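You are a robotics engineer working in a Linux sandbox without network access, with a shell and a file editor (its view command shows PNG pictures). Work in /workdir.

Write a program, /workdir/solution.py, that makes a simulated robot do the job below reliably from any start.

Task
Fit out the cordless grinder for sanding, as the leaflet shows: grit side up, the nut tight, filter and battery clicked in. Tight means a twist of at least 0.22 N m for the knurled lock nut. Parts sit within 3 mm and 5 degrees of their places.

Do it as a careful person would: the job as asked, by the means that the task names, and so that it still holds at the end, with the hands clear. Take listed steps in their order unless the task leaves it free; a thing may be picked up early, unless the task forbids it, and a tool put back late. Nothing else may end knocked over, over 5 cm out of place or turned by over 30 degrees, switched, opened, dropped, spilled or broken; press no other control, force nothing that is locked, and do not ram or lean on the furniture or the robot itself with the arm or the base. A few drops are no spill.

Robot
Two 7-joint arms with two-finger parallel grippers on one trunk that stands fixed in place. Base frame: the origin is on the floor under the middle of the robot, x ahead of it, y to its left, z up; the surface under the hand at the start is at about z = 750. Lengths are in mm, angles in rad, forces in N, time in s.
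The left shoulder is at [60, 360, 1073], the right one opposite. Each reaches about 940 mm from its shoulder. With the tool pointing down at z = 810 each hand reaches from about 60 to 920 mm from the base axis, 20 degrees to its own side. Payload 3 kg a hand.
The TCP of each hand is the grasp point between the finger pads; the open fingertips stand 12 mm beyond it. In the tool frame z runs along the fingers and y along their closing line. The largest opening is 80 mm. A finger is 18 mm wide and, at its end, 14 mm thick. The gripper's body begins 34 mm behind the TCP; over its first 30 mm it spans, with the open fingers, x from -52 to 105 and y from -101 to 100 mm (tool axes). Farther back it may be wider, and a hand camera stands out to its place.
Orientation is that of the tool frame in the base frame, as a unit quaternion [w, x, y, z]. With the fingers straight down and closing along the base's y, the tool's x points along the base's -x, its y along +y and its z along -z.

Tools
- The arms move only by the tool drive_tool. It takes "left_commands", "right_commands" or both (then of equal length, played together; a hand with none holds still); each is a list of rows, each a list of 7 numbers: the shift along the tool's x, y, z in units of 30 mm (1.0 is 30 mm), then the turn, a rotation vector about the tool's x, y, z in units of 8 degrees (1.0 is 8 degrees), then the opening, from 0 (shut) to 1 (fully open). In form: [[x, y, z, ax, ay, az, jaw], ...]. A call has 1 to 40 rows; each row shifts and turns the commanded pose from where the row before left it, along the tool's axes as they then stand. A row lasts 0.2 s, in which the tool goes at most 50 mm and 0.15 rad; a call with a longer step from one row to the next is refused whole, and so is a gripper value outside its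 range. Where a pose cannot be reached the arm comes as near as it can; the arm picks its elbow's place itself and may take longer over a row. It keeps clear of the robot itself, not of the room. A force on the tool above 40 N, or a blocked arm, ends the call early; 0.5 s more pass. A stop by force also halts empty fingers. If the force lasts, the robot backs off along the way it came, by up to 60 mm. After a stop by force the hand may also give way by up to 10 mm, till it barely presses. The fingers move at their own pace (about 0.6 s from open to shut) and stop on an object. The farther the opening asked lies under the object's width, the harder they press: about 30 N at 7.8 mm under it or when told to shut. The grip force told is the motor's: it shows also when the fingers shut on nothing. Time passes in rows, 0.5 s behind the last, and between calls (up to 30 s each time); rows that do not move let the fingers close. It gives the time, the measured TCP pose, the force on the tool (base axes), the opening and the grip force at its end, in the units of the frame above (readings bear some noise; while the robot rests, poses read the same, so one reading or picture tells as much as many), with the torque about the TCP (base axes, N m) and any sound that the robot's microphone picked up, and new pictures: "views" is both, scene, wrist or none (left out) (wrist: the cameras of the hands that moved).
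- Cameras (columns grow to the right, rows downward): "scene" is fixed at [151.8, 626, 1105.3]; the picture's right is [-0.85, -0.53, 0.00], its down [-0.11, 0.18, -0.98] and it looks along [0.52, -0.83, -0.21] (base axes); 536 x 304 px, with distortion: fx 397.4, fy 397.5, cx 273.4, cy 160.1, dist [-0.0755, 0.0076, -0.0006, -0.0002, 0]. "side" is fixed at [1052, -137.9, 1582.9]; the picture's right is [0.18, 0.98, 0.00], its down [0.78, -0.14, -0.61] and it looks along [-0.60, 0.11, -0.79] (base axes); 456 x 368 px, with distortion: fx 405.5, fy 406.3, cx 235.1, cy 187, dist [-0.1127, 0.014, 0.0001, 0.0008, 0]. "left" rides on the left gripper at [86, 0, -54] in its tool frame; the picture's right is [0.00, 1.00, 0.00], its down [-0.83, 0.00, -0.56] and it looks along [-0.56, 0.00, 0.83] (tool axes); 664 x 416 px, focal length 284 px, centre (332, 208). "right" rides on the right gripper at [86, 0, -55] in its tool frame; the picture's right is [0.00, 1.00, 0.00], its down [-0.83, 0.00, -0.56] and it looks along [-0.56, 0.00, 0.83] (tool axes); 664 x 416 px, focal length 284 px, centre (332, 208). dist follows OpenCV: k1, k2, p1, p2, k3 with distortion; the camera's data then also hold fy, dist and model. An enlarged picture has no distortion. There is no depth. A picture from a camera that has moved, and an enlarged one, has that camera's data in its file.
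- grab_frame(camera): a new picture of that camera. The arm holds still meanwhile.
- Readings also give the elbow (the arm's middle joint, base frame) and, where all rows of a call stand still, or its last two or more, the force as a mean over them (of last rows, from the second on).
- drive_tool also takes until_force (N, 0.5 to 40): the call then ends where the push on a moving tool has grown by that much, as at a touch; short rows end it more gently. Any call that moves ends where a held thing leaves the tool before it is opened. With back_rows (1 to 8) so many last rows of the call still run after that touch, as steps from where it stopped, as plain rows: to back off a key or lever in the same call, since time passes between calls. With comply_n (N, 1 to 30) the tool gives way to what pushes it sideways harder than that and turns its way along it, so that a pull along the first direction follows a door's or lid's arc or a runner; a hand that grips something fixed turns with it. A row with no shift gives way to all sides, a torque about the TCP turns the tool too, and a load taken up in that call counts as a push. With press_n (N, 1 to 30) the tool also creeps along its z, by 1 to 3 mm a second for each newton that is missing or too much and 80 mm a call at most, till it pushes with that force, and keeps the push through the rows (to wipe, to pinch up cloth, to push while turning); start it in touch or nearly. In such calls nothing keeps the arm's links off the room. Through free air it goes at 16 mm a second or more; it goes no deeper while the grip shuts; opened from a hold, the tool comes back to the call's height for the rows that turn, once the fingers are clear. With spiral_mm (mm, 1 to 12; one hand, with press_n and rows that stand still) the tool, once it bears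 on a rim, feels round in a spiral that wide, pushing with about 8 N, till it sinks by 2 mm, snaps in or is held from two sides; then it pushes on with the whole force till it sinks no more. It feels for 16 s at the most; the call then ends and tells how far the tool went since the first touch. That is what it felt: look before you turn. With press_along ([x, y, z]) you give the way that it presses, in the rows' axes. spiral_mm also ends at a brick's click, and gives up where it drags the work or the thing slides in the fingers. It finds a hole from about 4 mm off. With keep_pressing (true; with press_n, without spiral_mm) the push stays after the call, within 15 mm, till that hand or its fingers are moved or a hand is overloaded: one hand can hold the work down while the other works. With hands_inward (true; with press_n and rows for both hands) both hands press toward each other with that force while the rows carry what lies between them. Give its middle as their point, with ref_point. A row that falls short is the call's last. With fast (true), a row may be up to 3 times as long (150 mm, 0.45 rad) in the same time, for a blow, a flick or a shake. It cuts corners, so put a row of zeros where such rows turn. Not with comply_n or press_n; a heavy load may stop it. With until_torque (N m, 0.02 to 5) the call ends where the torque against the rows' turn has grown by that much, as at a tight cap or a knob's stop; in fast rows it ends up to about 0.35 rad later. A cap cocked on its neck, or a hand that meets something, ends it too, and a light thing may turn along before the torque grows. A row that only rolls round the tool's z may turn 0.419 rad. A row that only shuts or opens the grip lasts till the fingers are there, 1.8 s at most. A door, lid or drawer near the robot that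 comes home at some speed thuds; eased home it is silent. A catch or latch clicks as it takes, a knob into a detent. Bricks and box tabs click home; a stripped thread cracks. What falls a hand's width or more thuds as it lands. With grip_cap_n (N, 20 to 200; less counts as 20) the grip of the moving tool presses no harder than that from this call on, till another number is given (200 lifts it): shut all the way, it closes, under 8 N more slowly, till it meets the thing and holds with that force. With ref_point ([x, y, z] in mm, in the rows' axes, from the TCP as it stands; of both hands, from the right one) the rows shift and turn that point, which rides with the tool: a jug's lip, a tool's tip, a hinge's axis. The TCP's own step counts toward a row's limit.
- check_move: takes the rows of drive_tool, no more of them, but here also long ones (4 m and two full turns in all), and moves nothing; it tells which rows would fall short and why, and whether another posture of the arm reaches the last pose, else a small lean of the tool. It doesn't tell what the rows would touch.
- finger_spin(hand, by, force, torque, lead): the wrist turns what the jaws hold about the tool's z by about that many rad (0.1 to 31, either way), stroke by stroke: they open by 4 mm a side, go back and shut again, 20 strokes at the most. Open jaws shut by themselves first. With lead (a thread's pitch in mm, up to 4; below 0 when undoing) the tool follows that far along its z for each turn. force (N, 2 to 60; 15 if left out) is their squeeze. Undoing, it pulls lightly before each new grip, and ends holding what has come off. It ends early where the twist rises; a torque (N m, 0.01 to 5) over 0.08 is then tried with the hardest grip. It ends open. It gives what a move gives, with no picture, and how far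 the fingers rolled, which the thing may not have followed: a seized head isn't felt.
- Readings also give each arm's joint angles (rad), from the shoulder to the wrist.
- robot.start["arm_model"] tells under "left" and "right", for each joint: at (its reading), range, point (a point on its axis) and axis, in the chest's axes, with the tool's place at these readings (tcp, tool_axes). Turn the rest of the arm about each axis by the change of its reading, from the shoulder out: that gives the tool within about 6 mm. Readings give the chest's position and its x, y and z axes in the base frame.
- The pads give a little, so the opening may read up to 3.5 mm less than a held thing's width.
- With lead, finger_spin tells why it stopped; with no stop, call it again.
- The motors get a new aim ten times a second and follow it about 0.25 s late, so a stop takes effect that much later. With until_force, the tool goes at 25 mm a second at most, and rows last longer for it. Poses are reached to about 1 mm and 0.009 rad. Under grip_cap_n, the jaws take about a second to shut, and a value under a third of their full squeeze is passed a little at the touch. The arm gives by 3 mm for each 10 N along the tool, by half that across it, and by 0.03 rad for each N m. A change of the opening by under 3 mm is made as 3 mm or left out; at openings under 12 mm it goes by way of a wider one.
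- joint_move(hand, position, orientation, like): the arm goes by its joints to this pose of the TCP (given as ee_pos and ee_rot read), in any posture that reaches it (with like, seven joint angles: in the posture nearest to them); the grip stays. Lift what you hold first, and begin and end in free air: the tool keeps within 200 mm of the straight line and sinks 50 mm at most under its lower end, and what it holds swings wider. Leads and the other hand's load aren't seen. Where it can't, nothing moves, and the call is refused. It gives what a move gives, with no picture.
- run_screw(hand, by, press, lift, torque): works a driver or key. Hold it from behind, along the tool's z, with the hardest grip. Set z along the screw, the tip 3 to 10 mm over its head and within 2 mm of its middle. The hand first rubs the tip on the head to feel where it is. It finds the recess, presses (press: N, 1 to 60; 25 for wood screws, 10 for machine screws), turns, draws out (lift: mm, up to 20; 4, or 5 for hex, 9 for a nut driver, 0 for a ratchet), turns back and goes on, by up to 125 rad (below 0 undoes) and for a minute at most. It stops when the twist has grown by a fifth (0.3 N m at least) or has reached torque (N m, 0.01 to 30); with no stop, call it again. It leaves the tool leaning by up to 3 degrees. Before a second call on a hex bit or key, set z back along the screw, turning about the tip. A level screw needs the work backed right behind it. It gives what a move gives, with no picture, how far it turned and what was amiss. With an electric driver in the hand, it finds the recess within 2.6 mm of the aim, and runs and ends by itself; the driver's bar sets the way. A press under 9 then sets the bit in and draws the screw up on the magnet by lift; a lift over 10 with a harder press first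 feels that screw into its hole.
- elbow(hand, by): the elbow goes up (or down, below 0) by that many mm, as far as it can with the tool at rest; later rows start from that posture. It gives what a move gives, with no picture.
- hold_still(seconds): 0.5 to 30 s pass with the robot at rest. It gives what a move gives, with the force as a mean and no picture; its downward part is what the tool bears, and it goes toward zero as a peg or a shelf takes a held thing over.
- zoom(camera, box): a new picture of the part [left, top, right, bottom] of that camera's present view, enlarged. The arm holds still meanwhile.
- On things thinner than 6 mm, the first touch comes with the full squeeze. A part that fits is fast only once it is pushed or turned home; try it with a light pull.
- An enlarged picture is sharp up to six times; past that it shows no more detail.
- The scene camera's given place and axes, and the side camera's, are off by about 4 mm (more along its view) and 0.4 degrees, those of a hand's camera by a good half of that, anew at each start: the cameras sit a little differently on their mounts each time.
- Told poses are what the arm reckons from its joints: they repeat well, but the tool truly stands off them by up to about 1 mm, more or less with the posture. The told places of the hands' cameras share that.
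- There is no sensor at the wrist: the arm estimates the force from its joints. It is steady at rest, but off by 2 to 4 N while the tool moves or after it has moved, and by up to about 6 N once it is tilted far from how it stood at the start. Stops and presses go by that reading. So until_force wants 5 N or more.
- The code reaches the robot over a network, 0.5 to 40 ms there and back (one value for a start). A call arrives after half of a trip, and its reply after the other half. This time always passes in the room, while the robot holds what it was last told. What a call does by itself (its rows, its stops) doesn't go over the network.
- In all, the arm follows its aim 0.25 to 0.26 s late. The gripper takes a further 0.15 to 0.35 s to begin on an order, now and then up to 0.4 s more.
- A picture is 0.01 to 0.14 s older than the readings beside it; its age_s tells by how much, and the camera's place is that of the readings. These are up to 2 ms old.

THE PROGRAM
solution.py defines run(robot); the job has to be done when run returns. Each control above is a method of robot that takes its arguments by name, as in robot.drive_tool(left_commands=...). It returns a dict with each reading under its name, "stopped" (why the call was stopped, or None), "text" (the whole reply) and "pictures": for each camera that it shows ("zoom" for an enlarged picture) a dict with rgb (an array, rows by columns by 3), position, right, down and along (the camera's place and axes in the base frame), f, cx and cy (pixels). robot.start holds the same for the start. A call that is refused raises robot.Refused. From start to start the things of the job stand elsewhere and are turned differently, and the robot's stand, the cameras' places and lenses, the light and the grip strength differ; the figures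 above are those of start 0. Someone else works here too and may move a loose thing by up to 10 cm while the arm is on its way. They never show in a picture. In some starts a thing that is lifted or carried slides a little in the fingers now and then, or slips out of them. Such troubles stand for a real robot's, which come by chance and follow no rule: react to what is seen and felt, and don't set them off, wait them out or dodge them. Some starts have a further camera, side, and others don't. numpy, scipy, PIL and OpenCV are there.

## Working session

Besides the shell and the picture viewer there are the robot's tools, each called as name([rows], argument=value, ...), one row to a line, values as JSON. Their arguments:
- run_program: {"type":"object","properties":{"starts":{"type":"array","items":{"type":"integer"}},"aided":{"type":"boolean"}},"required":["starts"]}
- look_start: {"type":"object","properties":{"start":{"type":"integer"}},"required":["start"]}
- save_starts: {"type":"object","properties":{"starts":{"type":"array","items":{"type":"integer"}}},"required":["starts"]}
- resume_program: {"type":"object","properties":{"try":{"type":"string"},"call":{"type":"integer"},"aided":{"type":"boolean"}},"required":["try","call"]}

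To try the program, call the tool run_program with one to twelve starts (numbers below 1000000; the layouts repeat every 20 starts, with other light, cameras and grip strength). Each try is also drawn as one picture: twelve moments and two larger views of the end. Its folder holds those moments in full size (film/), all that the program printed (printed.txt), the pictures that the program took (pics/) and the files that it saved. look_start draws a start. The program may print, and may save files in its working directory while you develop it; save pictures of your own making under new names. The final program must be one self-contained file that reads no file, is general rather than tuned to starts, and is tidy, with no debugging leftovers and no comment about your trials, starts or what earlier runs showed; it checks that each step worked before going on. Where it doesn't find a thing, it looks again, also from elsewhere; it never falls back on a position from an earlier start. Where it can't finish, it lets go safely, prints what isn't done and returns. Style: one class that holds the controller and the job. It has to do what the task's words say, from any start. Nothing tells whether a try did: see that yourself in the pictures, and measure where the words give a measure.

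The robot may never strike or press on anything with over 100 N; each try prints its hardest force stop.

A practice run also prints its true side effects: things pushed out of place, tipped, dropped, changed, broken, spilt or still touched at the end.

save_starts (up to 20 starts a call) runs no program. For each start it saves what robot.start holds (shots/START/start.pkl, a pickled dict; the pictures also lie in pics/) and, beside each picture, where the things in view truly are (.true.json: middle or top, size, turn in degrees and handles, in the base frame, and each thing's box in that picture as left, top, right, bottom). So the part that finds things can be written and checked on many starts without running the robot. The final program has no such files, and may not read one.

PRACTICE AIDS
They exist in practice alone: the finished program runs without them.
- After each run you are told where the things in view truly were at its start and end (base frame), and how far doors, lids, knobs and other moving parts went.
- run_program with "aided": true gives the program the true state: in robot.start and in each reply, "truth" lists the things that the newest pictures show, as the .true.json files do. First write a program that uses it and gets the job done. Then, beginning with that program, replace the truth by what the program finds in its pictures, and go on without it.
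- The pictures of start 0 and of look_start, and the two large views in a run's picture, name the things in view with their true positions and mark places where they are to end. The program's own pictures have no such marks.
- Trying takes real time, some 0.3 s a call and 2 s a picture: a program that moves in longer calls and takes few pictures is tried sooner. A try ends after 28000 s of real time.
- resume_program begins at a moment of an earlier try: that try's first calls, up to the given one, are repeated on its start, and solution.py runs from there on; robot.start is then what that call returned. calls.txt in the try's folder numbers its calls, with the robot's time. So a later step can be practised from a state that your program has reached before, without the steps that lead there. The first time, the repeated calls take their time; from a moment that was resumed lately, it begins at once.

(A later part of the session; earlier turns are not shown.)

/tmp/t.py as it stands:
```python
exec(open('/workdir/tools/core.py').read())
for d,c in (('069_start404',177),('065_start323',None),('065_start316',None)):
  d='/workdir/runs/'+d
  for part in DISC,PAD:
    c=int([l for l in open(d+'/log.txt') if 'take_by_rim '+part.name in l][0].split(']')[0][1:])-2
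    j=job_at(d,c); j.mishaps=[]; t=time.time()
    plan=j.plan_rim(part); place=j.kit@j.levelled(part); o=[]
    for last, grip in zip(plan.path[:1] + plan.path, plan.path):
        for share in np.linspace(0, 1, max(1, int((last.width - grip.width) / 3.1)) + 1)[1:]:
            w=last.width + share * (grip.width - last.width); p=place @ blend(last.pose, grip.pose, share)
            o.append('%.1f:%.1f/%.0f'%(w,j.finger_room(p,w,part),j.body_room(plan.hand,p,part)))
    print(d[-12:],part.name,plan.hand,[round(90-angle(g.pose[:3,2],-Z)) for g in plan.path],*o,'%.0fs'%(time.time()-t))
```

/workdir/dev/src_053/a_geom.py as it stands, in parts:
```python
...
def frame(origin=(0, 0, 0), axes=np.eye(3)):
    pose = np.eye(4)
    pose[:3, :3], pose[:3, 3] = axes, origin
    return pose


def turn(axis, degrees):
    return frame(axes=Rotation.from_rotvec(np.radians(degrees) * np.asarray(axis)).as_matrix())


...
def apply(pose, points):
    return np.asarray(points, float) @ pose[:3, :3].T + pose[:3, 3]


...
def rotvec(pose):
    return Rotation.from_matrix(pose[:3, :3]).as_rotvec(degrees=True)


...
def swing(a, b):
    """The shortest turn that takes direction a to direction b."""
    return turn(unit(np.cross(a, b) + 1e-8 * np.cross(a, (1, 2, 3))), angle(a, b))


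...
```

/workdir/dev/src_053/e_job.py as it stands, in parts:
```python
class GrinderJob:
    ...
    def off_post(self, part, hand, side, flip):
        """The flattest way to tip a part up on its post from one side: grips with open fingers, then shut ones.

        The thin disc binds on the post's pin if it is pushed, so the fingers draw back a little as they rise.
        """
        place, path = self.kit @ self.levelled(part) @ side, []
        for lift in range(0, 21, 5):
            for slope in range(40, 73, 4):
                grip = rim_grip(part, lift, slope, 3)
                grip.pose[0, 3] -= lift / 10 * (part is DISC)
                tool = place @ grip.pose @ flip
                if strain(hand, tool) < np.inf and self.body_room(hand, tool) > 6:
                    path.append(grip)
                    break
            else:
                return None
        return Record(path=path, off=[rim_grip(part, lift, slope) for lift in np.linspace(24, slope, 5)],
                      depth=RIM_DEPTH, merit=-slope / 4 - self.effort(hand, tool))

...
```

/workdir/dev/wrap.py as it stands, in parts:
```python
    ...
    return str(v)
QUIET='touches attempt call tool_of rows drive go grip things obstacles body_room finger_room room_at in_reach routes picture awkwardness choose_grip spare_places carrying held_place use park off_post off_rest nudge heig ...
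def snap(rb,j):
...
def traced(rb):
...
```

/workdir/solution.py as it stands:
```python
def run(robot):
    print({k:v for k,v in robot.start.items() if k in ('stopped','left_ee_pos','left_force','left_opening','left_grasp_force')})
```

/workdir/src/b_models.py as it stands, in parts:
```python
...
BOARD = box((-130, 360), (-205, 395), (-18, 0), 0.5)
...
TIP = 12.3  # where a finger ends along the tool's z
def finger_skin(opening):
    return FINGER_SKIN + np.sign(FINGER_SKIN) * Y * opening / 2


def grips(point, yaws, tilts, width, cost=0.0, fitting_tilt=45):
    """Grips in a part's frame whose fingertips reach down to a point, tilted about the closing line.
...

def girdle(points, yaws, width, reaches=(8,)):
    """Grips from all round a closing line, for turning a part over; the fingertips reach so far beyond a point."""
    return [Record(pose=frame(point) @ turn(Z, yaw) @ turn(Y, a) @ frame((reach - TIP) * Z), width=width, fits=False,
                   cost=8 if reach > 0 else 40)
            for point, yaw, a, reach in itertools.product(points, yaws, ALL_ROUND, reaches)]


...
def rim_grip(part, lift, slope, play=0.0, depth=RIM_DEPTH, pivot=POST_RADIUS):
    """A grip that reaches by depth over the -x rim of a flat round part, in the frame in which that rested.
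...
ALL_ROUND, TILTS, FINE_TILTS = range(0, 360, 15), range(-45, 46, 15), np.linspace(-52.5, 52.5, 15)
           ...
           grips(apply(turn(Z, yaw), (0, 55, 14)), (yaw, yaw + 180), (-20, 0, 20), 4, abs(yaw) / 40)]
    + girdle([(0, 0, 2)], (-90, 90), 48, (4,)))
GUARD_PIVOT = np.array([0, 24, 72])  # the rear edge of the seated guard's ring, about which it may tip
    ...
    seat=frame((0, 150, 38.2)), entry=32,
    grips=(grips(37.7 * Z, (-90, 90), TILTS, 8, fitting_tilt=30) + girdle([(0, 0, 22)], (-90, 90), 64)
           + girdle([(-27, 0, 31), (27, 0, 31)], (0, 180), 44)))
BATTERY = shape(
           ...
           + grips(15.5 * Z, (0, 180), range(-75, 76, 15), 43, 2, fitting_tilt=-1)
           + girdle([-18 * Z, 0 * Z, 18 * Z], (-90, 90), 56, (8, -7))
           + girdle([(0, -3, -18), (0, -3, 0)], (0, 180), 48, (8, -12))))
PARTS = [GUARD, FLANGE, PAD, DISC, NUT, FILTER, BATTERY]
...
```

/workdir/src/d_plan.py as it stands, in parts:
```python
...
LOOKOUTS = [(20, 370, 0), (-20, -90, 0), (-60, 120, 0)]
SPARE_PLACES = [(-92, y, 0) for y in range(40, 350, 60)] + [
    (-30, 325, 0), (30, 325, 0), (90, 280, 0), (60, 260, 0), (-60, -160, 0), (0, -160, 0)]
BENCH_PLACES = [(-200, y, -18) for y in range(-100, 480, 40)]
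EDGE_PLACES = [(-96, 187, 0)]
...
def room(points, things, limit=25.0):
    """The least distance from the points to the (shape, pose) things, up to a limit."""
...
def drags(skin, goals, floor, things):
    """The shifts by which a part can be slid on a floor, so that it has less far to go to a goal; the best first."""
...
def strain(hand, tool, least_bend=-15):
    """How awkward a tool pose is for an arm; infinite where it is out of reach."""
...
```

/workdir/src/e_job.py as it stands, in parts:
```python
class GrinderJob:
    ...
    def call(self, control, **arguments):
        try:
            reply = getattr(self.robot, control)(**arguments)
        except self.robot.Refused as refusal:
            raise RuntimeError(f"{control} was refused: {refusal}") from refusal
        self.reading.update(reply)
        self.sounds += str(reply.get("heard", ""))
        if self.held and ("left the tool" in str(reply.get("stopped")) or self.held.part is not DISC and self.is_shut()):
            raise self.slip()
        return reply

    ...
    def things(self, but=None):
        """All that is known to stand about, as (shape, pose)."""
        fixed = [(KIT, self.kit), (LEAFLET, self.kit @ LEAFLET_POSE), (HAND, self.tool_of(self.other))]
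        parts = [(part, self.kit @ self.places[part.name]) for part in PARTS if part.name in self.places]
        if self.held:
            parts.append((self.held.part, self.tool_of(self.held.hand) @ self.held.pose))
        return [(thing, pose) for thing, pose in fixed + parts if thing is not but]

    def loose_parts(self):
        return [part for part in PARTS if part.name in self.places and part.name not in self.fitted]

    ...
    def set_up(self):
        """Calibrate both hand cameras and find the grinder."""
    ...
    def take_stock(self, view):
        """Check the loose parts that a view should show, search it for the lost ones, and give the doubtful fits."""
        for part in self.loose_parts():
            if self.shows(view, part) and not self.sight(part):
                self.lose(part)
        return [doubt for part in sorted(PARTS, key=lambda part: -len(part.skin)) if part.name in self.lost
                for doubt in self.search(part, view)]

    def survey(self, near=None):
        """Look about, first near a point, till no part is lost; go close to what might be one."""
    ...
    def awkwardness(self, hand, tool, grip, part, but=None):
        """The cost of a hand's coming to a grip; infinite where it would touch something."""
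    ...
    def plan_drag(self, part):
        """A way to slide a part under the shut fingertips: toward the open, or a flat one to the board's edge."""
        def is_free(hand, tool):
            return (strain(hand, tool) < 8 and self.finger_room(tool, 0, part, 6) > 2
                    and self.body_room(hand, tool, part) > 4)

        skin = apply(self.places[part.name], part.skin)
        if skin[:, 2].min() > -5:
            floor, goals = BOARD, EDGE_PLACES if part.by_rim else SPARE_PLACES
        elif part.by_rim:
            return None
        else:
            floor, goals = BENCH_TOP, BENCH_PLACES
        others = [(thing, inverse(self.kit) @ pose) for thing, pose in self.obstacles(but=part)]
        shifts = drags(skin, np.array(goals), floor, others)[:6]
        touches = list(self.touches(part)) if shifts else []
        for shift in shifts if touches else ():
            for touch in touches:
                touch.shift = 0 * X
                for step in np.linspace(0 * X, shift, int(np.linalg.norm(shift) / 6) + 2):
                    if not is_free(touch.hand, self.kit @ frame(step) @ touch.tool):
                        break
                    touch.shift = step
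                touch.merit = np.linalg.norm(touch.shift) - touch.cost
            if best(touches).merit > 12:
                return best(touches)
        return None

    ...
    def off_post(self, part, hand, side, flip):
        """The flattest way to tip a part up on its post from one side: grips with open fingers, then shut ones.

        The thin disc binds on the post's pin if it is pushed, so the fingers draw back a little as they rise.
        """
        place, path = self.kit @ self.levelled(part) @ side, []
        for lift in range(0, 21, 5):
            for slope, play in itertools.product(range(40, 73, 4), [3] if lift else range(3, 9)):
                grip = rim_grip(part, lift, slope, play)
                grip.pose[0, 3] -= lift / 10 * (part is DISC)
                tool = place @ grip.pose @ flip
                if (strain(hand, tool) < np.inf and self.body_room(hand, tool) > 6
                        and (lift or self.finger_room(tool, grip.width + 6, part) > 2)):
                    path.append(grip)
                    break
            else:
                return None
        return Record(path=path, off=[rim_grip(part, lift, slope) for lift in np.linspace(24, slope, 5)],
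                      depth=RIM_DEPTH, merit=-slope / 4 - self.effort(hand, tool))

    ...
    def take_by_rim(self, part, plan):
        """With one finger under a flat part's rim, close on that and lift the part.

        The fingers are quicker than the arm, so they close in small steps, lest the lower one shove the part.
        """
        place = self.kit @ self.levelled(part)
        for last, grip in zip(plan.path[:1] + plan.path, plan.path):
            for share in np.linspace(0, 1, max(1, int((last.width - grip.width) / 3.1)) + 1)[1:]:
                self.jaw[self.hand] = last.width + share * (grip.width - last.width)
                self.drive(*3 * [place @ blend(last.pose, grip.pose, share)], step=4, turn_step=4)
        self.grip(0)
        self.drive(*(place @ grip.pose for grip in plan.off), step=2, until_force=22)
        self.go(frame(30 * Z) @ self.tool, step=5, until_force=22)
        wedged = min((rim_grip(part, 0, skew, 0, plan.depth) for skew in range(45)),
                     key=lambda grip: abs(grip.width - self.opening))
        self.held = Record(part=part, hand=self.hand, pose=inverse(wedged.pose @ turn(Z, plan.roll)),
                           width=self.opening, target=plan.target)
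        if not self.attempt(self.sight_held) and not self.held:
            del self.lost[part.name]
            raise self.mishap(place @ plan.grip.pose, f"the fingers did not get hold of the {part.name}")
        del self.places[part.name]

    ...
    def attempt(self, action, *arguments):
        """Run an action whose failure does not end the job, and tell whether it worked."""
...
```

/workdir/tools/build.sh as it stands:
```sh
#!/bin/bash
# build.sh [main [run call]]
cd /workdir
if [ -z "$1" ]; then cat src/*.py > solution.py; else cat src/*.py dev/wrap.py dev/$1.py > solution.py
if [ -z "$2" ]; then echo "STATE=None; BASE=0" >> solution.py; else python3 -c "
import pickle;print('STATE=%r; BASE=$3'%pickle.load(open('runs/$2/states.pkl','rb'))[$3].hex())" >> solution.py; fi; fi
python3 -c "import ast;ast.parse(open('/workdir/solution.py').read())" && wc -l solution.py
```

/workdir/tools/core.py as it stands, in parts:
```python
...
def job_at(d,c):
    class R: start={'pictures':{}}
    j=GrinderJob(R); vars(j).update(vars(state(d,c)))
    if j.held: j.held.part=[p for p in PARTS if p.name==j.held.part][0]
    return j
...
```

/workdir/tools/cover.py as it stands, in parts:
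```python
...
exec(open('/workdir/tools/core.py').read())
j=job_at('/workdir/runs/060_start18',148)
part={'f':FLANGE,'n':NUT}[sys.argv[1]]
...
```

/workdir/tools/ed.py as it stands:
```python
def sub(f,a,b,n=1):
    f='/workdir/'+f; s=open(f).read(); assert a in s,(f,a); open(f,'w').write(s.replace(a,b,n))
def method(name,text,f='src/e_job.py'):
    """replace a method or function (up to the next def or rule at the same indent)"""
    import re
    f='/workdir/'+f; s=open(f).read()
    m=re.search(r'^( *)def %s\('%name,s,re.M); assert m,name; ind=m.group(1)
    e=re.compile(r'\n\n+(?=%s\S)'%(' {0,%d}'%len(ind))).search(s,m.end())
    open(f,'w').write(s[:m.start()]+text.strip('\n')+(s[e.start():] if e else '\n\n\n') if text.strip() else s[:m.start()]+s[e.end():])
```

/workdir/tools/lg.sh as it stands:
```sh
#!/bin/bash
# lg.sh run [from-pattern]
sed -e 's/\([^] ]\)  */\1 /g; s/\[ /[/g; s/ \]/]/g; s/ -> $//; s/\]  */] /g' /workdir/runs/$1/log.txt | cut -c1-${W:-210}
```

```bash
cd /workdir && cat > /tmp/e.py <<'E'
exec(open('/workdir/tools/ed.py').read())
J='src/e_job.py'
sub(J,'''            for slope, play in itertools.product(range(40, 73, 4), [3] if lift else range(3, 9)):
                grip = rim_grip(part, lift, slope, play)
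''','''            for slope in range(40, 73, 4):
                grip = rim_grip(part, lift, slope, 8 if part is DISC and not lift else 3)
''')
sub(J,'''        The thin disc binds on the post's pin if it is pushed, so the fingers draw back a little as they rise.
''','''        The post's pin stands out of the thin disc, so the upper finger begins above that.
        The disc binds on the pin if it is pushed, so the fingers draw back a little as they rise.
''')
sub(J,'''        if not self.attempt(self.sight_held) and not self.held:
''','''        self.attempt(self.sight_held)
        if not self.held:
''')
E
python3 /tmp/e.py; python3 /tmp/t.py | grep disc
cat > tools/cover2.py <<'E'
# cover2.py part kitx kity [n] : random resting poses near the grinder; which have a way on
exec(open('/workdir/tools/core.py').read())
j=job_at('/workdir/runs/060_start18',148); j.mishaps=[]; j.held=None
part={'f':FILTER,'b':BATTERY,'g':GUARD}[sys.argv[1]]
j.kit=frame((float(sys.argv[2]),float(sys.argv[3]),768))
for h in SIDES: j.reading[h+'_ee_pos']=REST[h]; j.reading[h+'_ee_rot']=[0,0,1,0]
j.places={p.name:p.seat for p in PARTS[:[q.name for q in PARTS].index(part.name)]}; j.fitted=list(j.places)
if part is GUARD: j.places={PAD.name:frame(PAD_POST),DISC.name:frame(DISC_POST)}
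rng=np.random.default_rng(1); t=time.time(); N=int(sys.argv[4]); xr=eval(sys.argv[5]) if len(sys.argv)>5 else (-120,-40)
def pick():
    pl=j.places[part.name]
    picks=sorted(((g.cost+strain(hd,j.kit@pl@g.pose),hd,i) for hd in SIDES for i,g in enumerate(part.grips) if (pl@g.pose)[2,2]<-0.42))
    for c,hd,i in picks:
        if c==np.inf: break
        g=part.grips[i]
        if room(apply(g.pose,finger_skin(g.width+6)),[(part,np.eye(4))])>=0 and j.awkwardness(hd,j.kit@pl@g.pose,g,part)<np.inf: return g
for ri,rest in enumerate(part.rests):
    row=''; bad=[]
    while len(row)<N:
        x,y,yaw=rng.uniform(*xr),rng.uniform(-80,300),rng.uniform(0,360)
        pl=turn(Z,yaw)@rest@frame(-part.middle); pl=frame((x,y,-apply(pl,part.skin)[:,2].min()))@pl
        j.places[part.name]=pl
        if room(apply(j.kit@frame(0.5*Z)@pl,part.skin),j.things(but=part))<0: continue
        g=pick(); row+=('.' if g.fits else 'o') if g else 'd' if j.plan_drag(part) else 'X'
        if row[-1]=='X': bad.append((int(x),int(y),int(yaw)))
    print(rotvec(rest).round(),row,bad[:4],flush=True)
print(time.time()-t)
E
(python3 tools/cover2.py f 605 -180 30 > /tmp/cf.txt &  python3 tools/cover2.py b 605 -180 30 > /tmp/cb.txt; python3 tools/cover2.py g 605 -180 30 > /tmp/cg.txt; wait); cat /tmp/cf.txt /tmp/cb.txt /tmp/cg.txt
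```

```text
069_start404 fibre disc left [64, 64, 60, 56, 56] 48.3:1.8/7 44.7:2.0/7 41.1:3.0/8 37.6:4.4/8 34.0:4.9/9 30.4:6.0/9 26.4:9.7/9 22.5:13.7/8 17.3:20.3/7 15.0:23.9/9 3s
065_start323 fibre disc left [72, 68, 68, 64, 60] 70.8:12.9/16 67.5:10.8/14 64.3:9.4/13 61.1:8.7/12 57.9:5.6/11 54.7:2.7/10 51.5:1.1/9 48.3:0.8/9 45.1:0.5/8 41.8:2.0/8 38.6:1.8/7 35.4:3.2/7 29.3:7.8/11 25.6:11.3/10 21.8:14.9/9 16.8:21.3/7 3s
065_start316 fibre disc left [64, 64, 60, 56, 56] 48.3:2.8/8 44.7:2.3/8 41.1:3.7/9 37.6:4.1/9 34.0:5.2/10 30.4:6.3/10 26.4:9.9/9 22.5:13.6/8 17.3:20.2/7 15.0:23.9/8 3s
[0. 0. 0.] ......oo.....o.......o......o. []
[90.  0.  0.] Xddodod.XXooooodoooo.ooodooo.o [(-94, 38, 207), (-91, 163, 137), (-89, 111, 6)]
[180.   0.   0.] oooooooooooooooooooooooooooooo []
[-90.  -0.  -0.] oooXXoddoo..o.o..oodo.doo.odXd [(-102, 42, 195), (-87, 53, 350), (-81, 99, 313)]
[ 0. 90.  0.] oododdoodododoodoooooooooooooo []
[  0. -90.   0.] ooooooooooXooodooooooodooooooo [(-91, 29, 259)]
[  0. 156.   0.] doodXoodoXoddddddoooododoXoooo [(-83, 271, 25), (-95, 52, 68), (-99, 28, 266)]
[  -0. -156.   -0.] oddoXooXddoXodoooXdodooooooXdd [(-96, 98, 225), (-88, 206, 230), (-82, 102, 116), (-90, 116, 278)]
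230.72359943389893
[0. 0. 0.] ...oo.oo..o..o.....ooo..ooo.o. []
[90.  0.  0.] ooodooXoodooooooodoodoodoodooo [(-89, 111, 6)]
[180.   0.   0.] oooooooooooooooooooooooooooooo []
[-90.  -0.  -0.] oooooooooooooooooooooXoooooooo [(-85, 147, 179)]
[ 0. 90.  0.] oooXooooooooooooooooXooooooooo [(-88, 108, 64), (-91, 29, 259)]
[  0. -90.   0.] oooooooooooooooooooooooooooooo []
52.78489351272583
[0. 0. 0.] .............................. []
[-13.   0.   0.] .............................. []
[-90.   0.   0.] oooodooooooooooooooooooooooooo []
[180.   0.   0.] oXdXoooooooooooooooodoooXooooo [(-81, 99, 313), (-85, 147, 179), (-102, 147, 190)]
19.8121817111969
```

```bash
cd /workdir && cat > /tmp/e.py <<'E'
exec(open('/workdir/tools/ed.py').read())
J='src/e_job.py'; M='src/b_models.py'; P='src/d_plan.py'
sub(M,'''def girdle(points, yaws, width, reaches=(8,)):
    """Grips from all round a closing line, for turning a part over; the fingertips reach so far beyond a point."""
    return [Record(pose=frame(point) @ turn(Z, yaw) @ turn(Y, a) @ frame((reach - TIP) * Z), width=width, fits=False,
                   cost=8 if reach > 0 else 40)
            for point, yaw, a, reach in itertools.product(points, yaws, ALL_ROUND, reaches)]
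''','''def girdle(points, line, width, reaches=(8,), cost=8):
    """Grips from all round a closing line, for turning a part over; the fingertips reach so far beyond a point."""
    return [Record(pose=frame(point) @ swing(Y, line) @ turn(Y, a) @ turn(Z, roll) @ frame((reach - TIP) * Z),
                   width=width, fits=False, cost=cost if reach > 0 else 40)
            for point, roll, a, reach in itertools.product(points, (0, 180), ALL_ROUND, reaches)]
''')
sub(M,'girdle([(0, 0, 2)], (-90, 90), 48, (4,))','girdle([(0, 0, 2)], X, 48, (4,))')
sub(M,'''girdle([(0, 0, 22)], (-90, 90), 64)
           + girdle([(-27, 0, 31), (27, 0, 31)], (0, 180), 44)))''','''girdle([(0, 0, 22)], X, 64)
           + girdle([(-27, 0, 31), (27, 0, 31)], Y, 44)
           + girdle(list(itertools.product((-17, 17), (-14, 14), [35.5])), Z, 2, cost=20)))''')
sub(M,'girdle([-18 * Z, 0 * Z, 18 * Z], (-90, 90), 56, (8, -7))','girdle([-18 * Z, 0 * Z, 18 * Z], X, 56, (8, -7))')
sub(M,'girdle([(0, -3, -18), (0, -3, 0)], (0, 180), 48, (8, -12))','girdle([(0, -3, -18), (0, -3, 0)], Y, 48, (8, -12))')
sub(P,'''SPARE_PLACES = [(-92, y, 0) for y in range(40, 350, 60)] + [
    (-30, 325, 0), (30, 325, 0), (90, 280, 0), (60, 260, 0), (-60, -160, 0), (0, -160, 0)]
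''','''OPEN_PLACES = [(-92, 340, 0), (-30, 325, 0), (-60, -160, 0), (0, -160, 0)]
SPARE_PLACES = OPEN_PLACES + [(-92, y, 0) for y in range(40, 290, 60)] + [(30, 325, 0), (90, 280, 0), (60, 260, 0)]
''')
sub(J,'''            floor, goals = BOARD, EDGE_PLACES if part.by_rim else SPARE_PLACES
''','''            floor, goals = BOARD, [EDGE_PLACES] if part.by_rim else [SPARE_PLACES, OPEN_PLACES]
''')
sub(J,'''BENCH_TOP, BENCH_PLACES
''','''BENCH_TOP, [BENCH_PLACES]
''')
sub(J,'''        shifts = drags(skin, np.array(goals), floor, others)[:6]
''','''        shifts = [shift for places in goals for shift in drags(skin, np.array(places), floor, others)[:6]]
''')
E
python3 /tmp/e.py; sed -i 's/girdle(list(itertools.product((-17, 17), (-14, 14), \[35.5\])), Z/girdle(itertools.product((-17, 17), (-14, 14), [35.5]), Z/' src/b_models.py
(python3 tools/cover2.py f 605 -180 30 > /tmp/cf.txt &  python3 tools/cover2.py b 605 -180 30 > /tmp/cb.txt; python3 tools/cover2.py g 605 -180 30 > /tmp/cg.txt; wait); cat /tmp/cf.txt /tmp/cb.txt /tmp/cg.txt
```

```text
[0. 0. 0.] ......oo.....o.......o......o. []
[90.  0.  0.] oddodoo.oooooooooooo.ooooooo.o []
[180.   0.   0.] oooooooooooooooooooooooooooooo []
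[-90.  -0.  -0.] oooooooooo..o.o..oooo.ooo.oodo []
[ 0. 90.  0.] oododdoooooooooooooooooooooooo []
[  0. -90.   0.] oooooooooooooooooooooooooooooo []
[  0. 156.   0.] dooddoodododdddddoooodododoooo []
[  -0. -156.   -0.] oddodoodddododoooddodooooooddd []
255.6328010559082
[0. 0. 0.] ...oo.oo..o..o.....ooo..ooo.o. []
[90.  0.  0.] ooodoodoodooooooodoodoodoodooo []
[180.   0.   0.] oooooooooooooooooooooooooooooo []
[-90.  -0.  -0.] ooooooooooooooooooooodoooooooo []
[ 0. 90.  0.] ooodoooooooooooooooodooooooooo []
[  0. -90.   0.] oooooooooooooooooooooooooooooo []
91.09421157836914
[0. 0. 0.] .............................. []
[-13.   0.   0.] .............................. []
[-90.   0.   0.] oooodooooooooooooooooooooooooo []
[180.   0.   0.] odddoooooooooooooooodoooXooooo [(-102, 147, 190)]
31.911927938461304
```

```bash
cd /workdir && (timeout 560 python3 tools/cover2.py f 605 -180 20 "(40,150)" > /tmp/cf.txt &  timeout 300 python3 tools/cover2.py b 605 -180 20 "(40,150)"  > /tmp/cb.txt; timeout 250 python3 tools/cover2.py g 605 -180 20 "(40,150)"  > /tmp/cg.txt; wait); cat /tmp/cf.txt /tmp/cb.txt /tmp/cg.txt
```

```text
[0. 0. 0.] ..o....o..odo.....d. []
[90.  0.  0.] oodooooodddooooooooo []
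[180.   0.   0.] ooXdodooooodoooodood [(69, 139, 289)]
[-90.  -0.  -0.] ooooododoooodoododoo []
[ 0. 90.  0.] odoXoddooodooooooooo [(64, 53, 138)]
[  0. -90.   0.] oooooodddooodoooodoo []
[  0. 156.   0.] dddoooddoXdoooddoddo [(76, 140, 359)]
[  -0. -156.   -0.] oddooodddXdooddoodod [(75, 150, 90)]
255.2796769142151
[0. 0. 0.] ..oooo.ooo.ooo.o.o.. []
[90.  0.  0.] doXodooooodooooooooo [(81, 111, 6)]
[180.   0.   0.] oooooooooooooooooooo []
[-90.  -0.  -0.] oooXoooooodoodoooooo [(82, 108, 64)]
[ 0. 90.  0.] dooooooooooododoooXo [(80, 116, 278)]
[  0. -90.   0.] odoooooodoooooodoodo []
95.13645553588867
[0. 0. 0.] ......Xd.....dXd.... [(102, -19, 342), (97, 102, 194)]
[-13.   0.   0.] ....X......dd.....X. [(104, 110, 13), (91, 179, 84)]
[-90.   0.   0.] oooooooooooooooooooo []
[180.   0.   0.] dodooooooodoooodoooo []
45.00846028327942
```

```bash
cd /workdir && cat > dev/m_late.py <<'E'
def main(rb):
    """resume a tidy try at its end: the first N parts are on"""
    N=5
    pics={h:rb.grab_frame(camera=h)['pictures'][h] for h in SIDES}
    rb.start={**rb.hold_still(seconds=0.5),'pictures':pics}
    j=traced(rb); j.set_up()
    for p in PARTS[:N]: j.places[p.name]=p.seat; j.lost.pop(p.name,None); j.fitted.append(p.name); j.fast.append(p.name)
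    j.survey()
    steps=(j.fit_guard, j.slide_on, j.lay_on, j.lay_on, j.screw_on, j.click_in, j.click_in)
    j.attempt(j.install,PARTS[N],steps[N])
E
tools/build.sh m_late
```

```text
2047 solution.py
```

resume_program(try="068_start404", call=423)

```text
start 404: the program ran to its end; ended at 890 s after 66 calls; force stops 1, the hardest at 40 N; side effects: none; picture: runs/072_start404/film.png
truly, at the start (base frame, mm): disc guard middle [710.0, 147.0, 785.0], turned -90.0 degrees; brass inner flange middle [539.0, -24.0, 772.0], turned 80.0 degrees; rubber backing pad middle [715.0, 0.0, 803.0], turned -90.0 degrees; red fibre disc middle [715.0, -135.0, 805.0], turned -90.0 degrees; knurled lock nut middle [676.0, -211.0, 774.0], turned 2.0 degrees; orange dust filter middle [710.0, -285.0, 793.0], turned -90.0 degrees; battery pack middle [595.0, 251.0, 774.0], turned 80.0 degrees; glue spreader middle [575.0, 555.0, 1021.0], turned -65.0 degrees; used sanding disc middle [535.0, 405.0, 851.0], turned -90.0 degrees; cordless grinder middle [604.0, -71.0, 833.0], turned -90.0 degrees; grinder pad middle [535.0, 405.0, 844.0], turned to 0.0 degrees (shut 0.0, open 360.0); grinder leaflet middle [866.0, -85.0, 901.0], turned -90.0 degrees; grinder kit board middle [720.0, -85.0, 785.0], turned -90.0 degrees; cut-off glue bottle middle [575.0, 555.0, 885.0], turned -90.0 degrees; angle grinder middle [656.0, 405.0, 786.0], turned 180.0 degrees; flat file middle [605.0, 325.0, 752.0], turned 3.0 degrees
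truly, at the end (base frame, mm): disc guard middle [605.0, -164.0, 857.0], turned -91.0 degrees; brass inner flange middle [605.0, -182.0, 856.0], turned 55.0 degrees; rubber backing pad middle [605.0, -182.0, 868.0], turned 1.0 degrees; red fibre disc middle [604.0, -182.0, 876.0], turned 11.0 degrees; knurled lock nut middle [604.0, -182.0, 882.0], turned -7.0 degrees; orange dust filter middle [605.0, -32.0, 831.0], turned -90.0 degrees; battery pack middle [595.0, 251.0, 774.0], turned 80.0 degrees; cordless grinder middle [604.0, -73.0, 832.0], turned -90.0 degrees; grinder kit board middle [720.0, -88.0, 785.0], turned -90.0 degrees; grinder leaflet middle [865.0, -89.0, 901.0], turned -90.0 degrees; flat file middle [605.0, 325.0, 752.0], turned 3.0 degrees; used sanding disc middle [535.0, 405.0, 851.0], turned -90.0 degrees; grinder pad middle [535.0, 405.0, 844.0], turned to 0.0 degrees (shut 0.0, open 360.0); angle grinder middle [656.0, 405.0, 786.0], turned 180.0 degrees; laminate chip middle [720.0, -400.0, 751.0], turned 50.0 degrees; laminate chip middle [390.0, -365.0, 751.0], turned -30.0 degrees
truly, parts that move: grinder pad turns from 0 (shut) to 360 (open) degrees: 0 at the start, 0 to 0 on the way, 0 at the end; grinder switch slides from 0 (shut) to 11 (open) mm: 0 at the start, 0 to 0 on the way, 0 at the end
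```

```bash
cd /workdir && W=170 tools/lg.sh 072_start404 | grep -vE "travel|sight_kit" | tail -62; echo; tools/lg.sh 069_start404 | awk '/install flange/,/install backing/' | grep -vE "sight_kit" | cut -c1-170 | head -40;  tools/lg.sh 069_start401 | grep -B12 -A3 -m1 "travel.*fell short" | cut -c1-190
```

```text
[31] line_up <[-67.4 220. 21.9] [69.3 -69.3 -69.3]> 8 -> (5s)
[32] is_shut -> False
[32] * left {'until_force': 15} [-103.2 236.5 47.] F [1.2 1.8 2.6] o 1.9 
[32] sight_held -> in hand <[-16.3 35.5 17.6] [-0.4 -127.3 126.9]> at <[-67.9 220. 29.3] [69.1 -69. -69.5]> m0.91
[33] is_shut -> False
[33] is_shut -> False
[34] is_shut -> False
[35] is_shut -> False
[35] * left {'until_force': 15} [-103.3 237. 47.3] F [-0.1 0.6 1.] o 1.9 
[35] sight_held -> in hand <[-16.3 35.5 17.9] [-0.2 -127.5 126.9]> at <[-67.8 220.5 29.6] [69.3 -69.4 -69.5]> m0.91
[36] is_shut -> False
[36] is_shut -> False
[37] is_shut -> False
[38] is_shut -> False
[38] * left {'until_force': 7} [-102.1 235.8 39.8] F [0.8 1.2 4.1] o 1.9 
[38] release
[38] back_off
[39] * left [-103.3 236.1 38.6] F [-1.2 1.6 2.9] o 16.0 
[40] approach filter -> {hand=left grip={pose=<[-0. 1.1 52.8] [110.4 110.4 -29.6]> width=8 cost=3.00 fits=True} opening=22 target=<[0. 150. 38.2] [0. 0. 0.]>} (6s)
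[40] plan_fitting filter -> {hand=left grip={pose=<[-0. 1.1 52.8] [110.4 110.4 -29.6]> width=8 cost=3.00 fits=True} opening=22 target=<[0. 150. 38.2] [0. 0. 0.]>}
[42] * left [-157.9 218.3 83.6] F [0.8 0.1 1.3] o 80.2 
[44] sight filter -> True <[-67.8 218.9 22.3] [69.2 -69.1 -69.4]> m0.97 n254
[46] * left [-158.2 220.6 45.7] F [1.5 2.1 2.5] o 22.0 
[47] * left {'until_force': 9} [-121. 218.6 23.7] F [0. 0.7 1.4] o 22.0 
[47] take filter {hand=left grip={pose=<[-0. 1.1 52.8] [110.4 110.4 -29.6]> width=8 cost=3.00 fits=True} opening=22 target=<[0. 150. 38.2] [0. 0. 0.]>}
[48] * left [-121. 218.7 23.6] F [0.5 -0.1 2.7] o 7.2 
[49] is_shut -> False
[49] * left {'until_force': 15} [-121.4 218.6 48.5] F [1.3 1.5 -0.9] o 7.2 
[49] sight_held -> in hand <[25.6 0.2 47.8] [-110.5 -110.5 29.1]> at <[-67.1 218.6 46.7] [69.3 -68.6 -69.3]> m0.96
[50] is_shut -> False
[50] is_shut -> False
[50] lower filter <[0. 150. 38.2] [0. 0. 0.]> 12 -> (20s)
[51] is_shut -> False
[52] is_shut -> False
[53] is_shut -> False
[53] sight_held -> in hand <[25.5 0. 47.8] [-110.6 -110.2 29.1]> at <[-0.9 149.6 102.9] [0.3 0.3 0.1]> m0.92
[54] is_shut -> False
[54] is_shut -> False
[55] is_shut -> False
[55] line_up <[0. 150. 38.2] [0. 0. 0.]> 36
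[56] is_shut -> False
[56] * left {'until_force': 15} [-0.5 151.7 127.3] F [0.1 2.7 2.5] o 7.2 
[56] sight_held -> in hand <[25.5 0.2 47.3] [-110.5 -110.2 29.1]> at <[0.1 150.1 73.6] [-0.2 -0. 0.1]> m0.83
[57] is_shut -> False
[57] is_shut -> False
[58] is_shut -> False
[59] is_shut -> False
[60] is_shut -> False
[60] * left {'until_force': 7} [0.1 151.6 92.9] F [-0.6 2.2 8.3] o 7.2 
[60] sight_held -> in hand <[25.4 0.1 47.8] [-110.9 -110.2 29.4]> at <[0.5 149.8 38.9] [-0.1 -0.2 0.4]> m0.87
[61] is_shut -> False
[61] is_shut -> False
[62] is_shut -> False
[62] * left {'until_force': 14} [0.2 151.8 92.9] F [1.1 2.4 3.7] o 7.2 stopped in row 13 (left hand): TOUCH
[63] is_shut -> False
[63] * left {'until_force': 22} [-0.4 151.6 91.7] F [-0.9 3.2 1.5] o 7.2 {'heard': 'snap'} stopped in row 21 (left hand): TOUCH
[63] release
[63] back_off
[64] * left [-0.3 150.8 92.4] F [0.6 3.1 1.3] o 21.3 
[65] inspect filter -> <[-0.2 149.8 37.6] [-0.3 0.3 -0.2]>
[66] is_fitted filter -> True
[66] real 120 s, in calls 97

[60] install flange -> (71s)
[60] is_fitted flange -> False
[60] slide_on flange !! the fingers did not get hold of the flange
[60] fetch flange !! the fingers did not get hold of the flange
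[60] approach flange
[60] plan_fitting flange
[60] make_room flange !! the fingers did not get hold of the flange
[60] move_aside flange !! the fingers did not get hold of the flange
[60] approach flange -> {hand=right grip={pose=<[-0.4 0. 10.9] [178.5 -0. 23.5]> width=30 cost=1.50 fits=False} opening=44 target=<[-92. 160. 4.5] [0. 0. -30.]>} (10s)
[60] plan_move flange None -> {hand=right grip={pose=<[-0.4 0. 10.9] [178.5 -0. 23.5]> width=30 cost=1.50 fits=False} opening=44 target=<[-92. 160. 4.5] [0. 0. -30.]>}
[60] travel <[523.4 -24.6 826.3] [177.5 0.4 23.4]> -> 3 calls room 25 j [0.4 0.5 0.2 2.2 -0.8 0.4 -1.9] (5s)
[64] sight flange -> True <[-67.2 150.9 4.1] [-0.5 0.3 -0.]> m0.97 n121
[66] * right [-81.6 154.7 58.] F [2.1 -0.9 1.8] o 44.1 
[67] * right {'until_force': 9} [-68.1 151. 15.4] F [1. -0.7 -0.5] o 44.1 
[67] take flange {hand=right grip={pose=<[-0.4 0. 10.9] [178.5 -0. 23.5]> width=30 cost=1.50 fits=False} opening=44 target=<[-92. 160. 4.5] [0. 0. -30.]>} !! the fingers 
[68] * right [-68.2 151.1 15.5] F [1.2 -0.8 -0.6] o 0.0 
[68] recover
[68] back_off
[69] * right [-68.2 151. 15.5] F [1.2 -0.8 -0.6] o 14.1 
[70] find flange -> (10s)
[70] survey [-67.24 150.88 4.12] -> (10s)
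[70] look_at [-67.24 150.88 0.] -> view (7s)
[70] travel <[514.5 -28.6 1007.] [-0. -161. -0.]> -> 3 calls room 25 j [0.3 0.3 0.3 1.8 0.1 1.3 0.6] (5s)
[74] * right [-89.3 150.8 239.2] F [0.3 1.6 1.] o 80.2 
[75] sight backing pad -> True <[109.7 179.3 28.2] [0. 0.1 -0.]> m0.93 n206
[76] sight fibre disc -> True <[109.9 44.2 35.6] [0. 0.1 -0.]> m0.94 n147
[77] sight battery -> True <[-9.9 431.6 2.8] [-70.2 69. -69.8]> m0.95 n232
[78] is_fitted flange -> False
[78] slide_on flange !! the flange is no longer where it was
[78] fetch flange !! the flange is no longer where it was
[78] approach flange
[78] plan_fitting flange
[78] make_room flange !! the flange is no longer where it was
[78] move_aside flange !! the flange is no longer where it was
[78] approach flange !! the flange is no longer where it was
[78] plan_move flange None -> {hand=right grip={pose=<[-0.6 0. 11.4] [0. 157.5 0.]> width=30 cost=2.25 fits=False} opening=44 target=<[-92. 220. 4.5] [0. 0. 0.]>}
[78] travel <[519.2 -28.2 824.8] [-0.5 157.8 -0.8]> -> 2 calls room 25 j [0.8 0.4 -0.2 2.3 -0.8 0.2 1.4]
[81] sight flange -> False <[-67.2 150.9 4.1] [-0.5 0.3 -0.]> m0.16 n124
[82] lose flange
[82] search flange view -> <[-102.3 67.3 5.1] [0.3 0.3 -0.]> (6s)
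[251] * finger_spin {'hand': 'right', 'by': 6.283185307179586, 'force': 20, 'torque': 0.35, 'lead': 1.5} [-0.7 0.5 125.] F [-0.6 -0.2 0.] o 53.6 {'fingers rolled': 0.017, 'strokes': 2} the t
[251] back_off
[252] * right [-0.7 0.5 125.1] F [-0.5 -0.2 0.] o 67.4 
[253] inspect lock nut -> <[-0.9 0.2 116.1] [-1.5 0. 0.]>
[254] is_fitted lock nut -> True
[254] keep_guard_level !! the right hand fell short by 7 mm
[254] look_at [0. 0. 72.] 250 -> view
[254] travel <[603.3 -181.4 1001.6] [-0. -161. -0.]> -> 2 calls room 25 j [0.6 0.3 -0.4 1.8 0.2 1.4 0.2]
[257] * right [-2.6 -0.5 234.2] F [0.7 0.3 -1.6] o 79.6 
[257] sight_kit -> moved [-0.45 0.42 -0.13] kit <[604.7 -180.6 767.8] [0. 0. 0.]> s0.85 n581
[258] inspect guard -> <[0.4 1.2 73.1] [-3. 0.5 0.5]>
[259] level_guard 3.04 !! the right hand fell short by 7 mm
[259] travel <[604.8 -253.8 852.5] [-64.8 -64.8 -72.]> !! the right hand fell short by 7 mm
[261] * right [0.6 -73. 234.5] F [-0.8 2.2 -1.8] o 57.5 
[262] * right [0.5 -71.3 91.2] F [-5.1 3.1 20.6] o 57.5 
[262] install filter -> (76s)
```

```bash
cd /workdir && sed -i "s/^QUIET='touches /QUIET='is_shut touches /" dev/wrap.py; tools/lg.sh 069_start401 | grep -E "sight filter|search filter|set_down|take filter|level_guard|inspect guard" | cut -c1-150; tools/lg.sh 072_start404 | grep -E "plan_|set_down" | cut -c1-200; grep -c "level_guard" runs/06[359]*/log.txt | tr '\n' ' '
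```

```text
[14] search filter view -> None (5s)
[22] search filter view -> <[104.9 -105.7 -0.1] [-0.1 0. 0.1]>
[51] inspect guard -> <[-0.2 1. 72.5] [-0.8 0.4 -0.1]>
[59] inspect guard -> <[-0.2 0.9 72.3] [-0.6 0.6 0.2]>
[193] sight filter -> False <[104.9 -105.7 -0.1] [-0.1 0. 0.1]> m0.16 n194
[199] set_down <[-30. 325.1 6.] [0. 0. 0.]> -> (19s)
[258] inspect guard -> <[0.4 1.2 73.1] [-3. 0.5 0.5]>
[259] level_guard 3.04 !! the right hand fell short by 7 mm
[268] sight filter -> False <[104.9 -105.7 -0.1] [-0.1 0. 0.1]> m0.03 n251
[269] search filter view -> <[24.6 -111.9 0.2] [0.1 0.1 -0.8]> (13s)
[273] sight filter -> True <[24. -111.6 0.4] [0.3 0.3 -0.8]> m0.95 n183
[277] sight filter -> True <[24.7 -111.3 0.2] [0.3 -0.1 -0.8]> m0.96 n248
[280] take filter {hand=right grip={pose=<[-0. -0. 50.] [-127.3 127.3 0.]> width=8 cost=0.00 fits=True} opening=22 target=<[0. 150. 38.2] [0. 0. 0.]>}
[307] inspect guard -> <[0.3 1.2 73.] [-3.3 0.4 0.5]>
[308] level_guard 3.31 -> (25s)
[326] inspect guard -> <[0.2 1.6 72.1] [-0.2 0.1 0.9]>
[339] set_down <[-30. 325. 21.2] [-69.3 -69.3 69.3]> -> (18s)
[363] set_down <[-94.5 341.4 38.] [0. 0. 60.]> -> (16s)
[409] inspect guard -> <[0.2 1.4 72.2] [-0.8 0.3 1.1]>
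[17] plan_fitting filter
[17] plan_move filter None -> {hand=left grip={pose=<[-17. 18.3 35.5] [0. -127.3 127.3]> width=2 fits=False cost=20} opening=16 target=<[-67.4 220. 21.9] [69.3 -69.3 -69.3]>}
[26] set_down <[-67.4 220. 21.9] [69.3 -69.3 -69.3]> -> (17s)
[40] plan_fitting filter -> {hand=left grip={pose=<[-0. 1.1 52.8] [110.4 110.4 -29.6]> width=8 cost=3.00 fits=True} opening=22 target=<[0. 150. 38.2] [0. 0. 0.]>}
runs/063_start300/log.txt:1 runs/063_start301/log.txt:2 runs/063_start302/log.txt:1 runs/063_start303/log.txt:1 runs/063_start304/log.txt:2 runs/063_start305/log.txt:1 runs/063_start306/log.txt:3 runs/063_start307/log.txt:1 runs/063_start308/log.txt:2 runs/063_start309/log.txt:1 runs/063_start310/log.txt:1 runs/063_start318/log.txt:1 runs/065_start311/log.txt:2 runs/065_start312/log.txt:1 runs/065_start313/log.txt:0 runs/065_start314/log.txt:1 runs/065_start315/log.txt:1 runs/065_start316/log.txt:1 runs/065_start317/log.txt:1 runs/065_start319/log.txt:1 runs/065_start320/log.txt:1 runs/065_start323/log.txt:1 runs/065_start326/log.txt:1 runs/065_start329/log.txt:1 runs/069_start401/log.txt:2 runs/069_start404/log.txt:1 
```

```bash
cd /workdir && cat > /tmp/e.py <<'E'
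exec(open('/workdir/tools/ed.py').read())
J='src/e_job.py'
sub(J,'''        for part in self.loose_parts():
            if room(way,''','''        self.survey(-100 * Y)
        for part in self.loose_parts():
            if room(way,''')
E
python3 /tmp/e.py; awk 'length>120 {print FILENAME": "FNR}' src/*.py; tools/build.sh m_all
```

```text
src/e_job.py: 31
2040 solution.py
```

```bash
cd /workdir && cat > /tmp/e.py <<'E'
exec(open('/workdir/tools/ed.py').read())
J='src/e_job.py'
sub(J,'''str(reply.get("stopped")) or self.held.part is not DISC''','''str(reply.get("stopped"))
                          or self.held.part is not DISC''')
E
python3 /tmp/e.py; awk 'length>120 {print FILENAME": "FNR}' src/*.py; tools/build.sh m_all
```

```text
2041 solution.py
```

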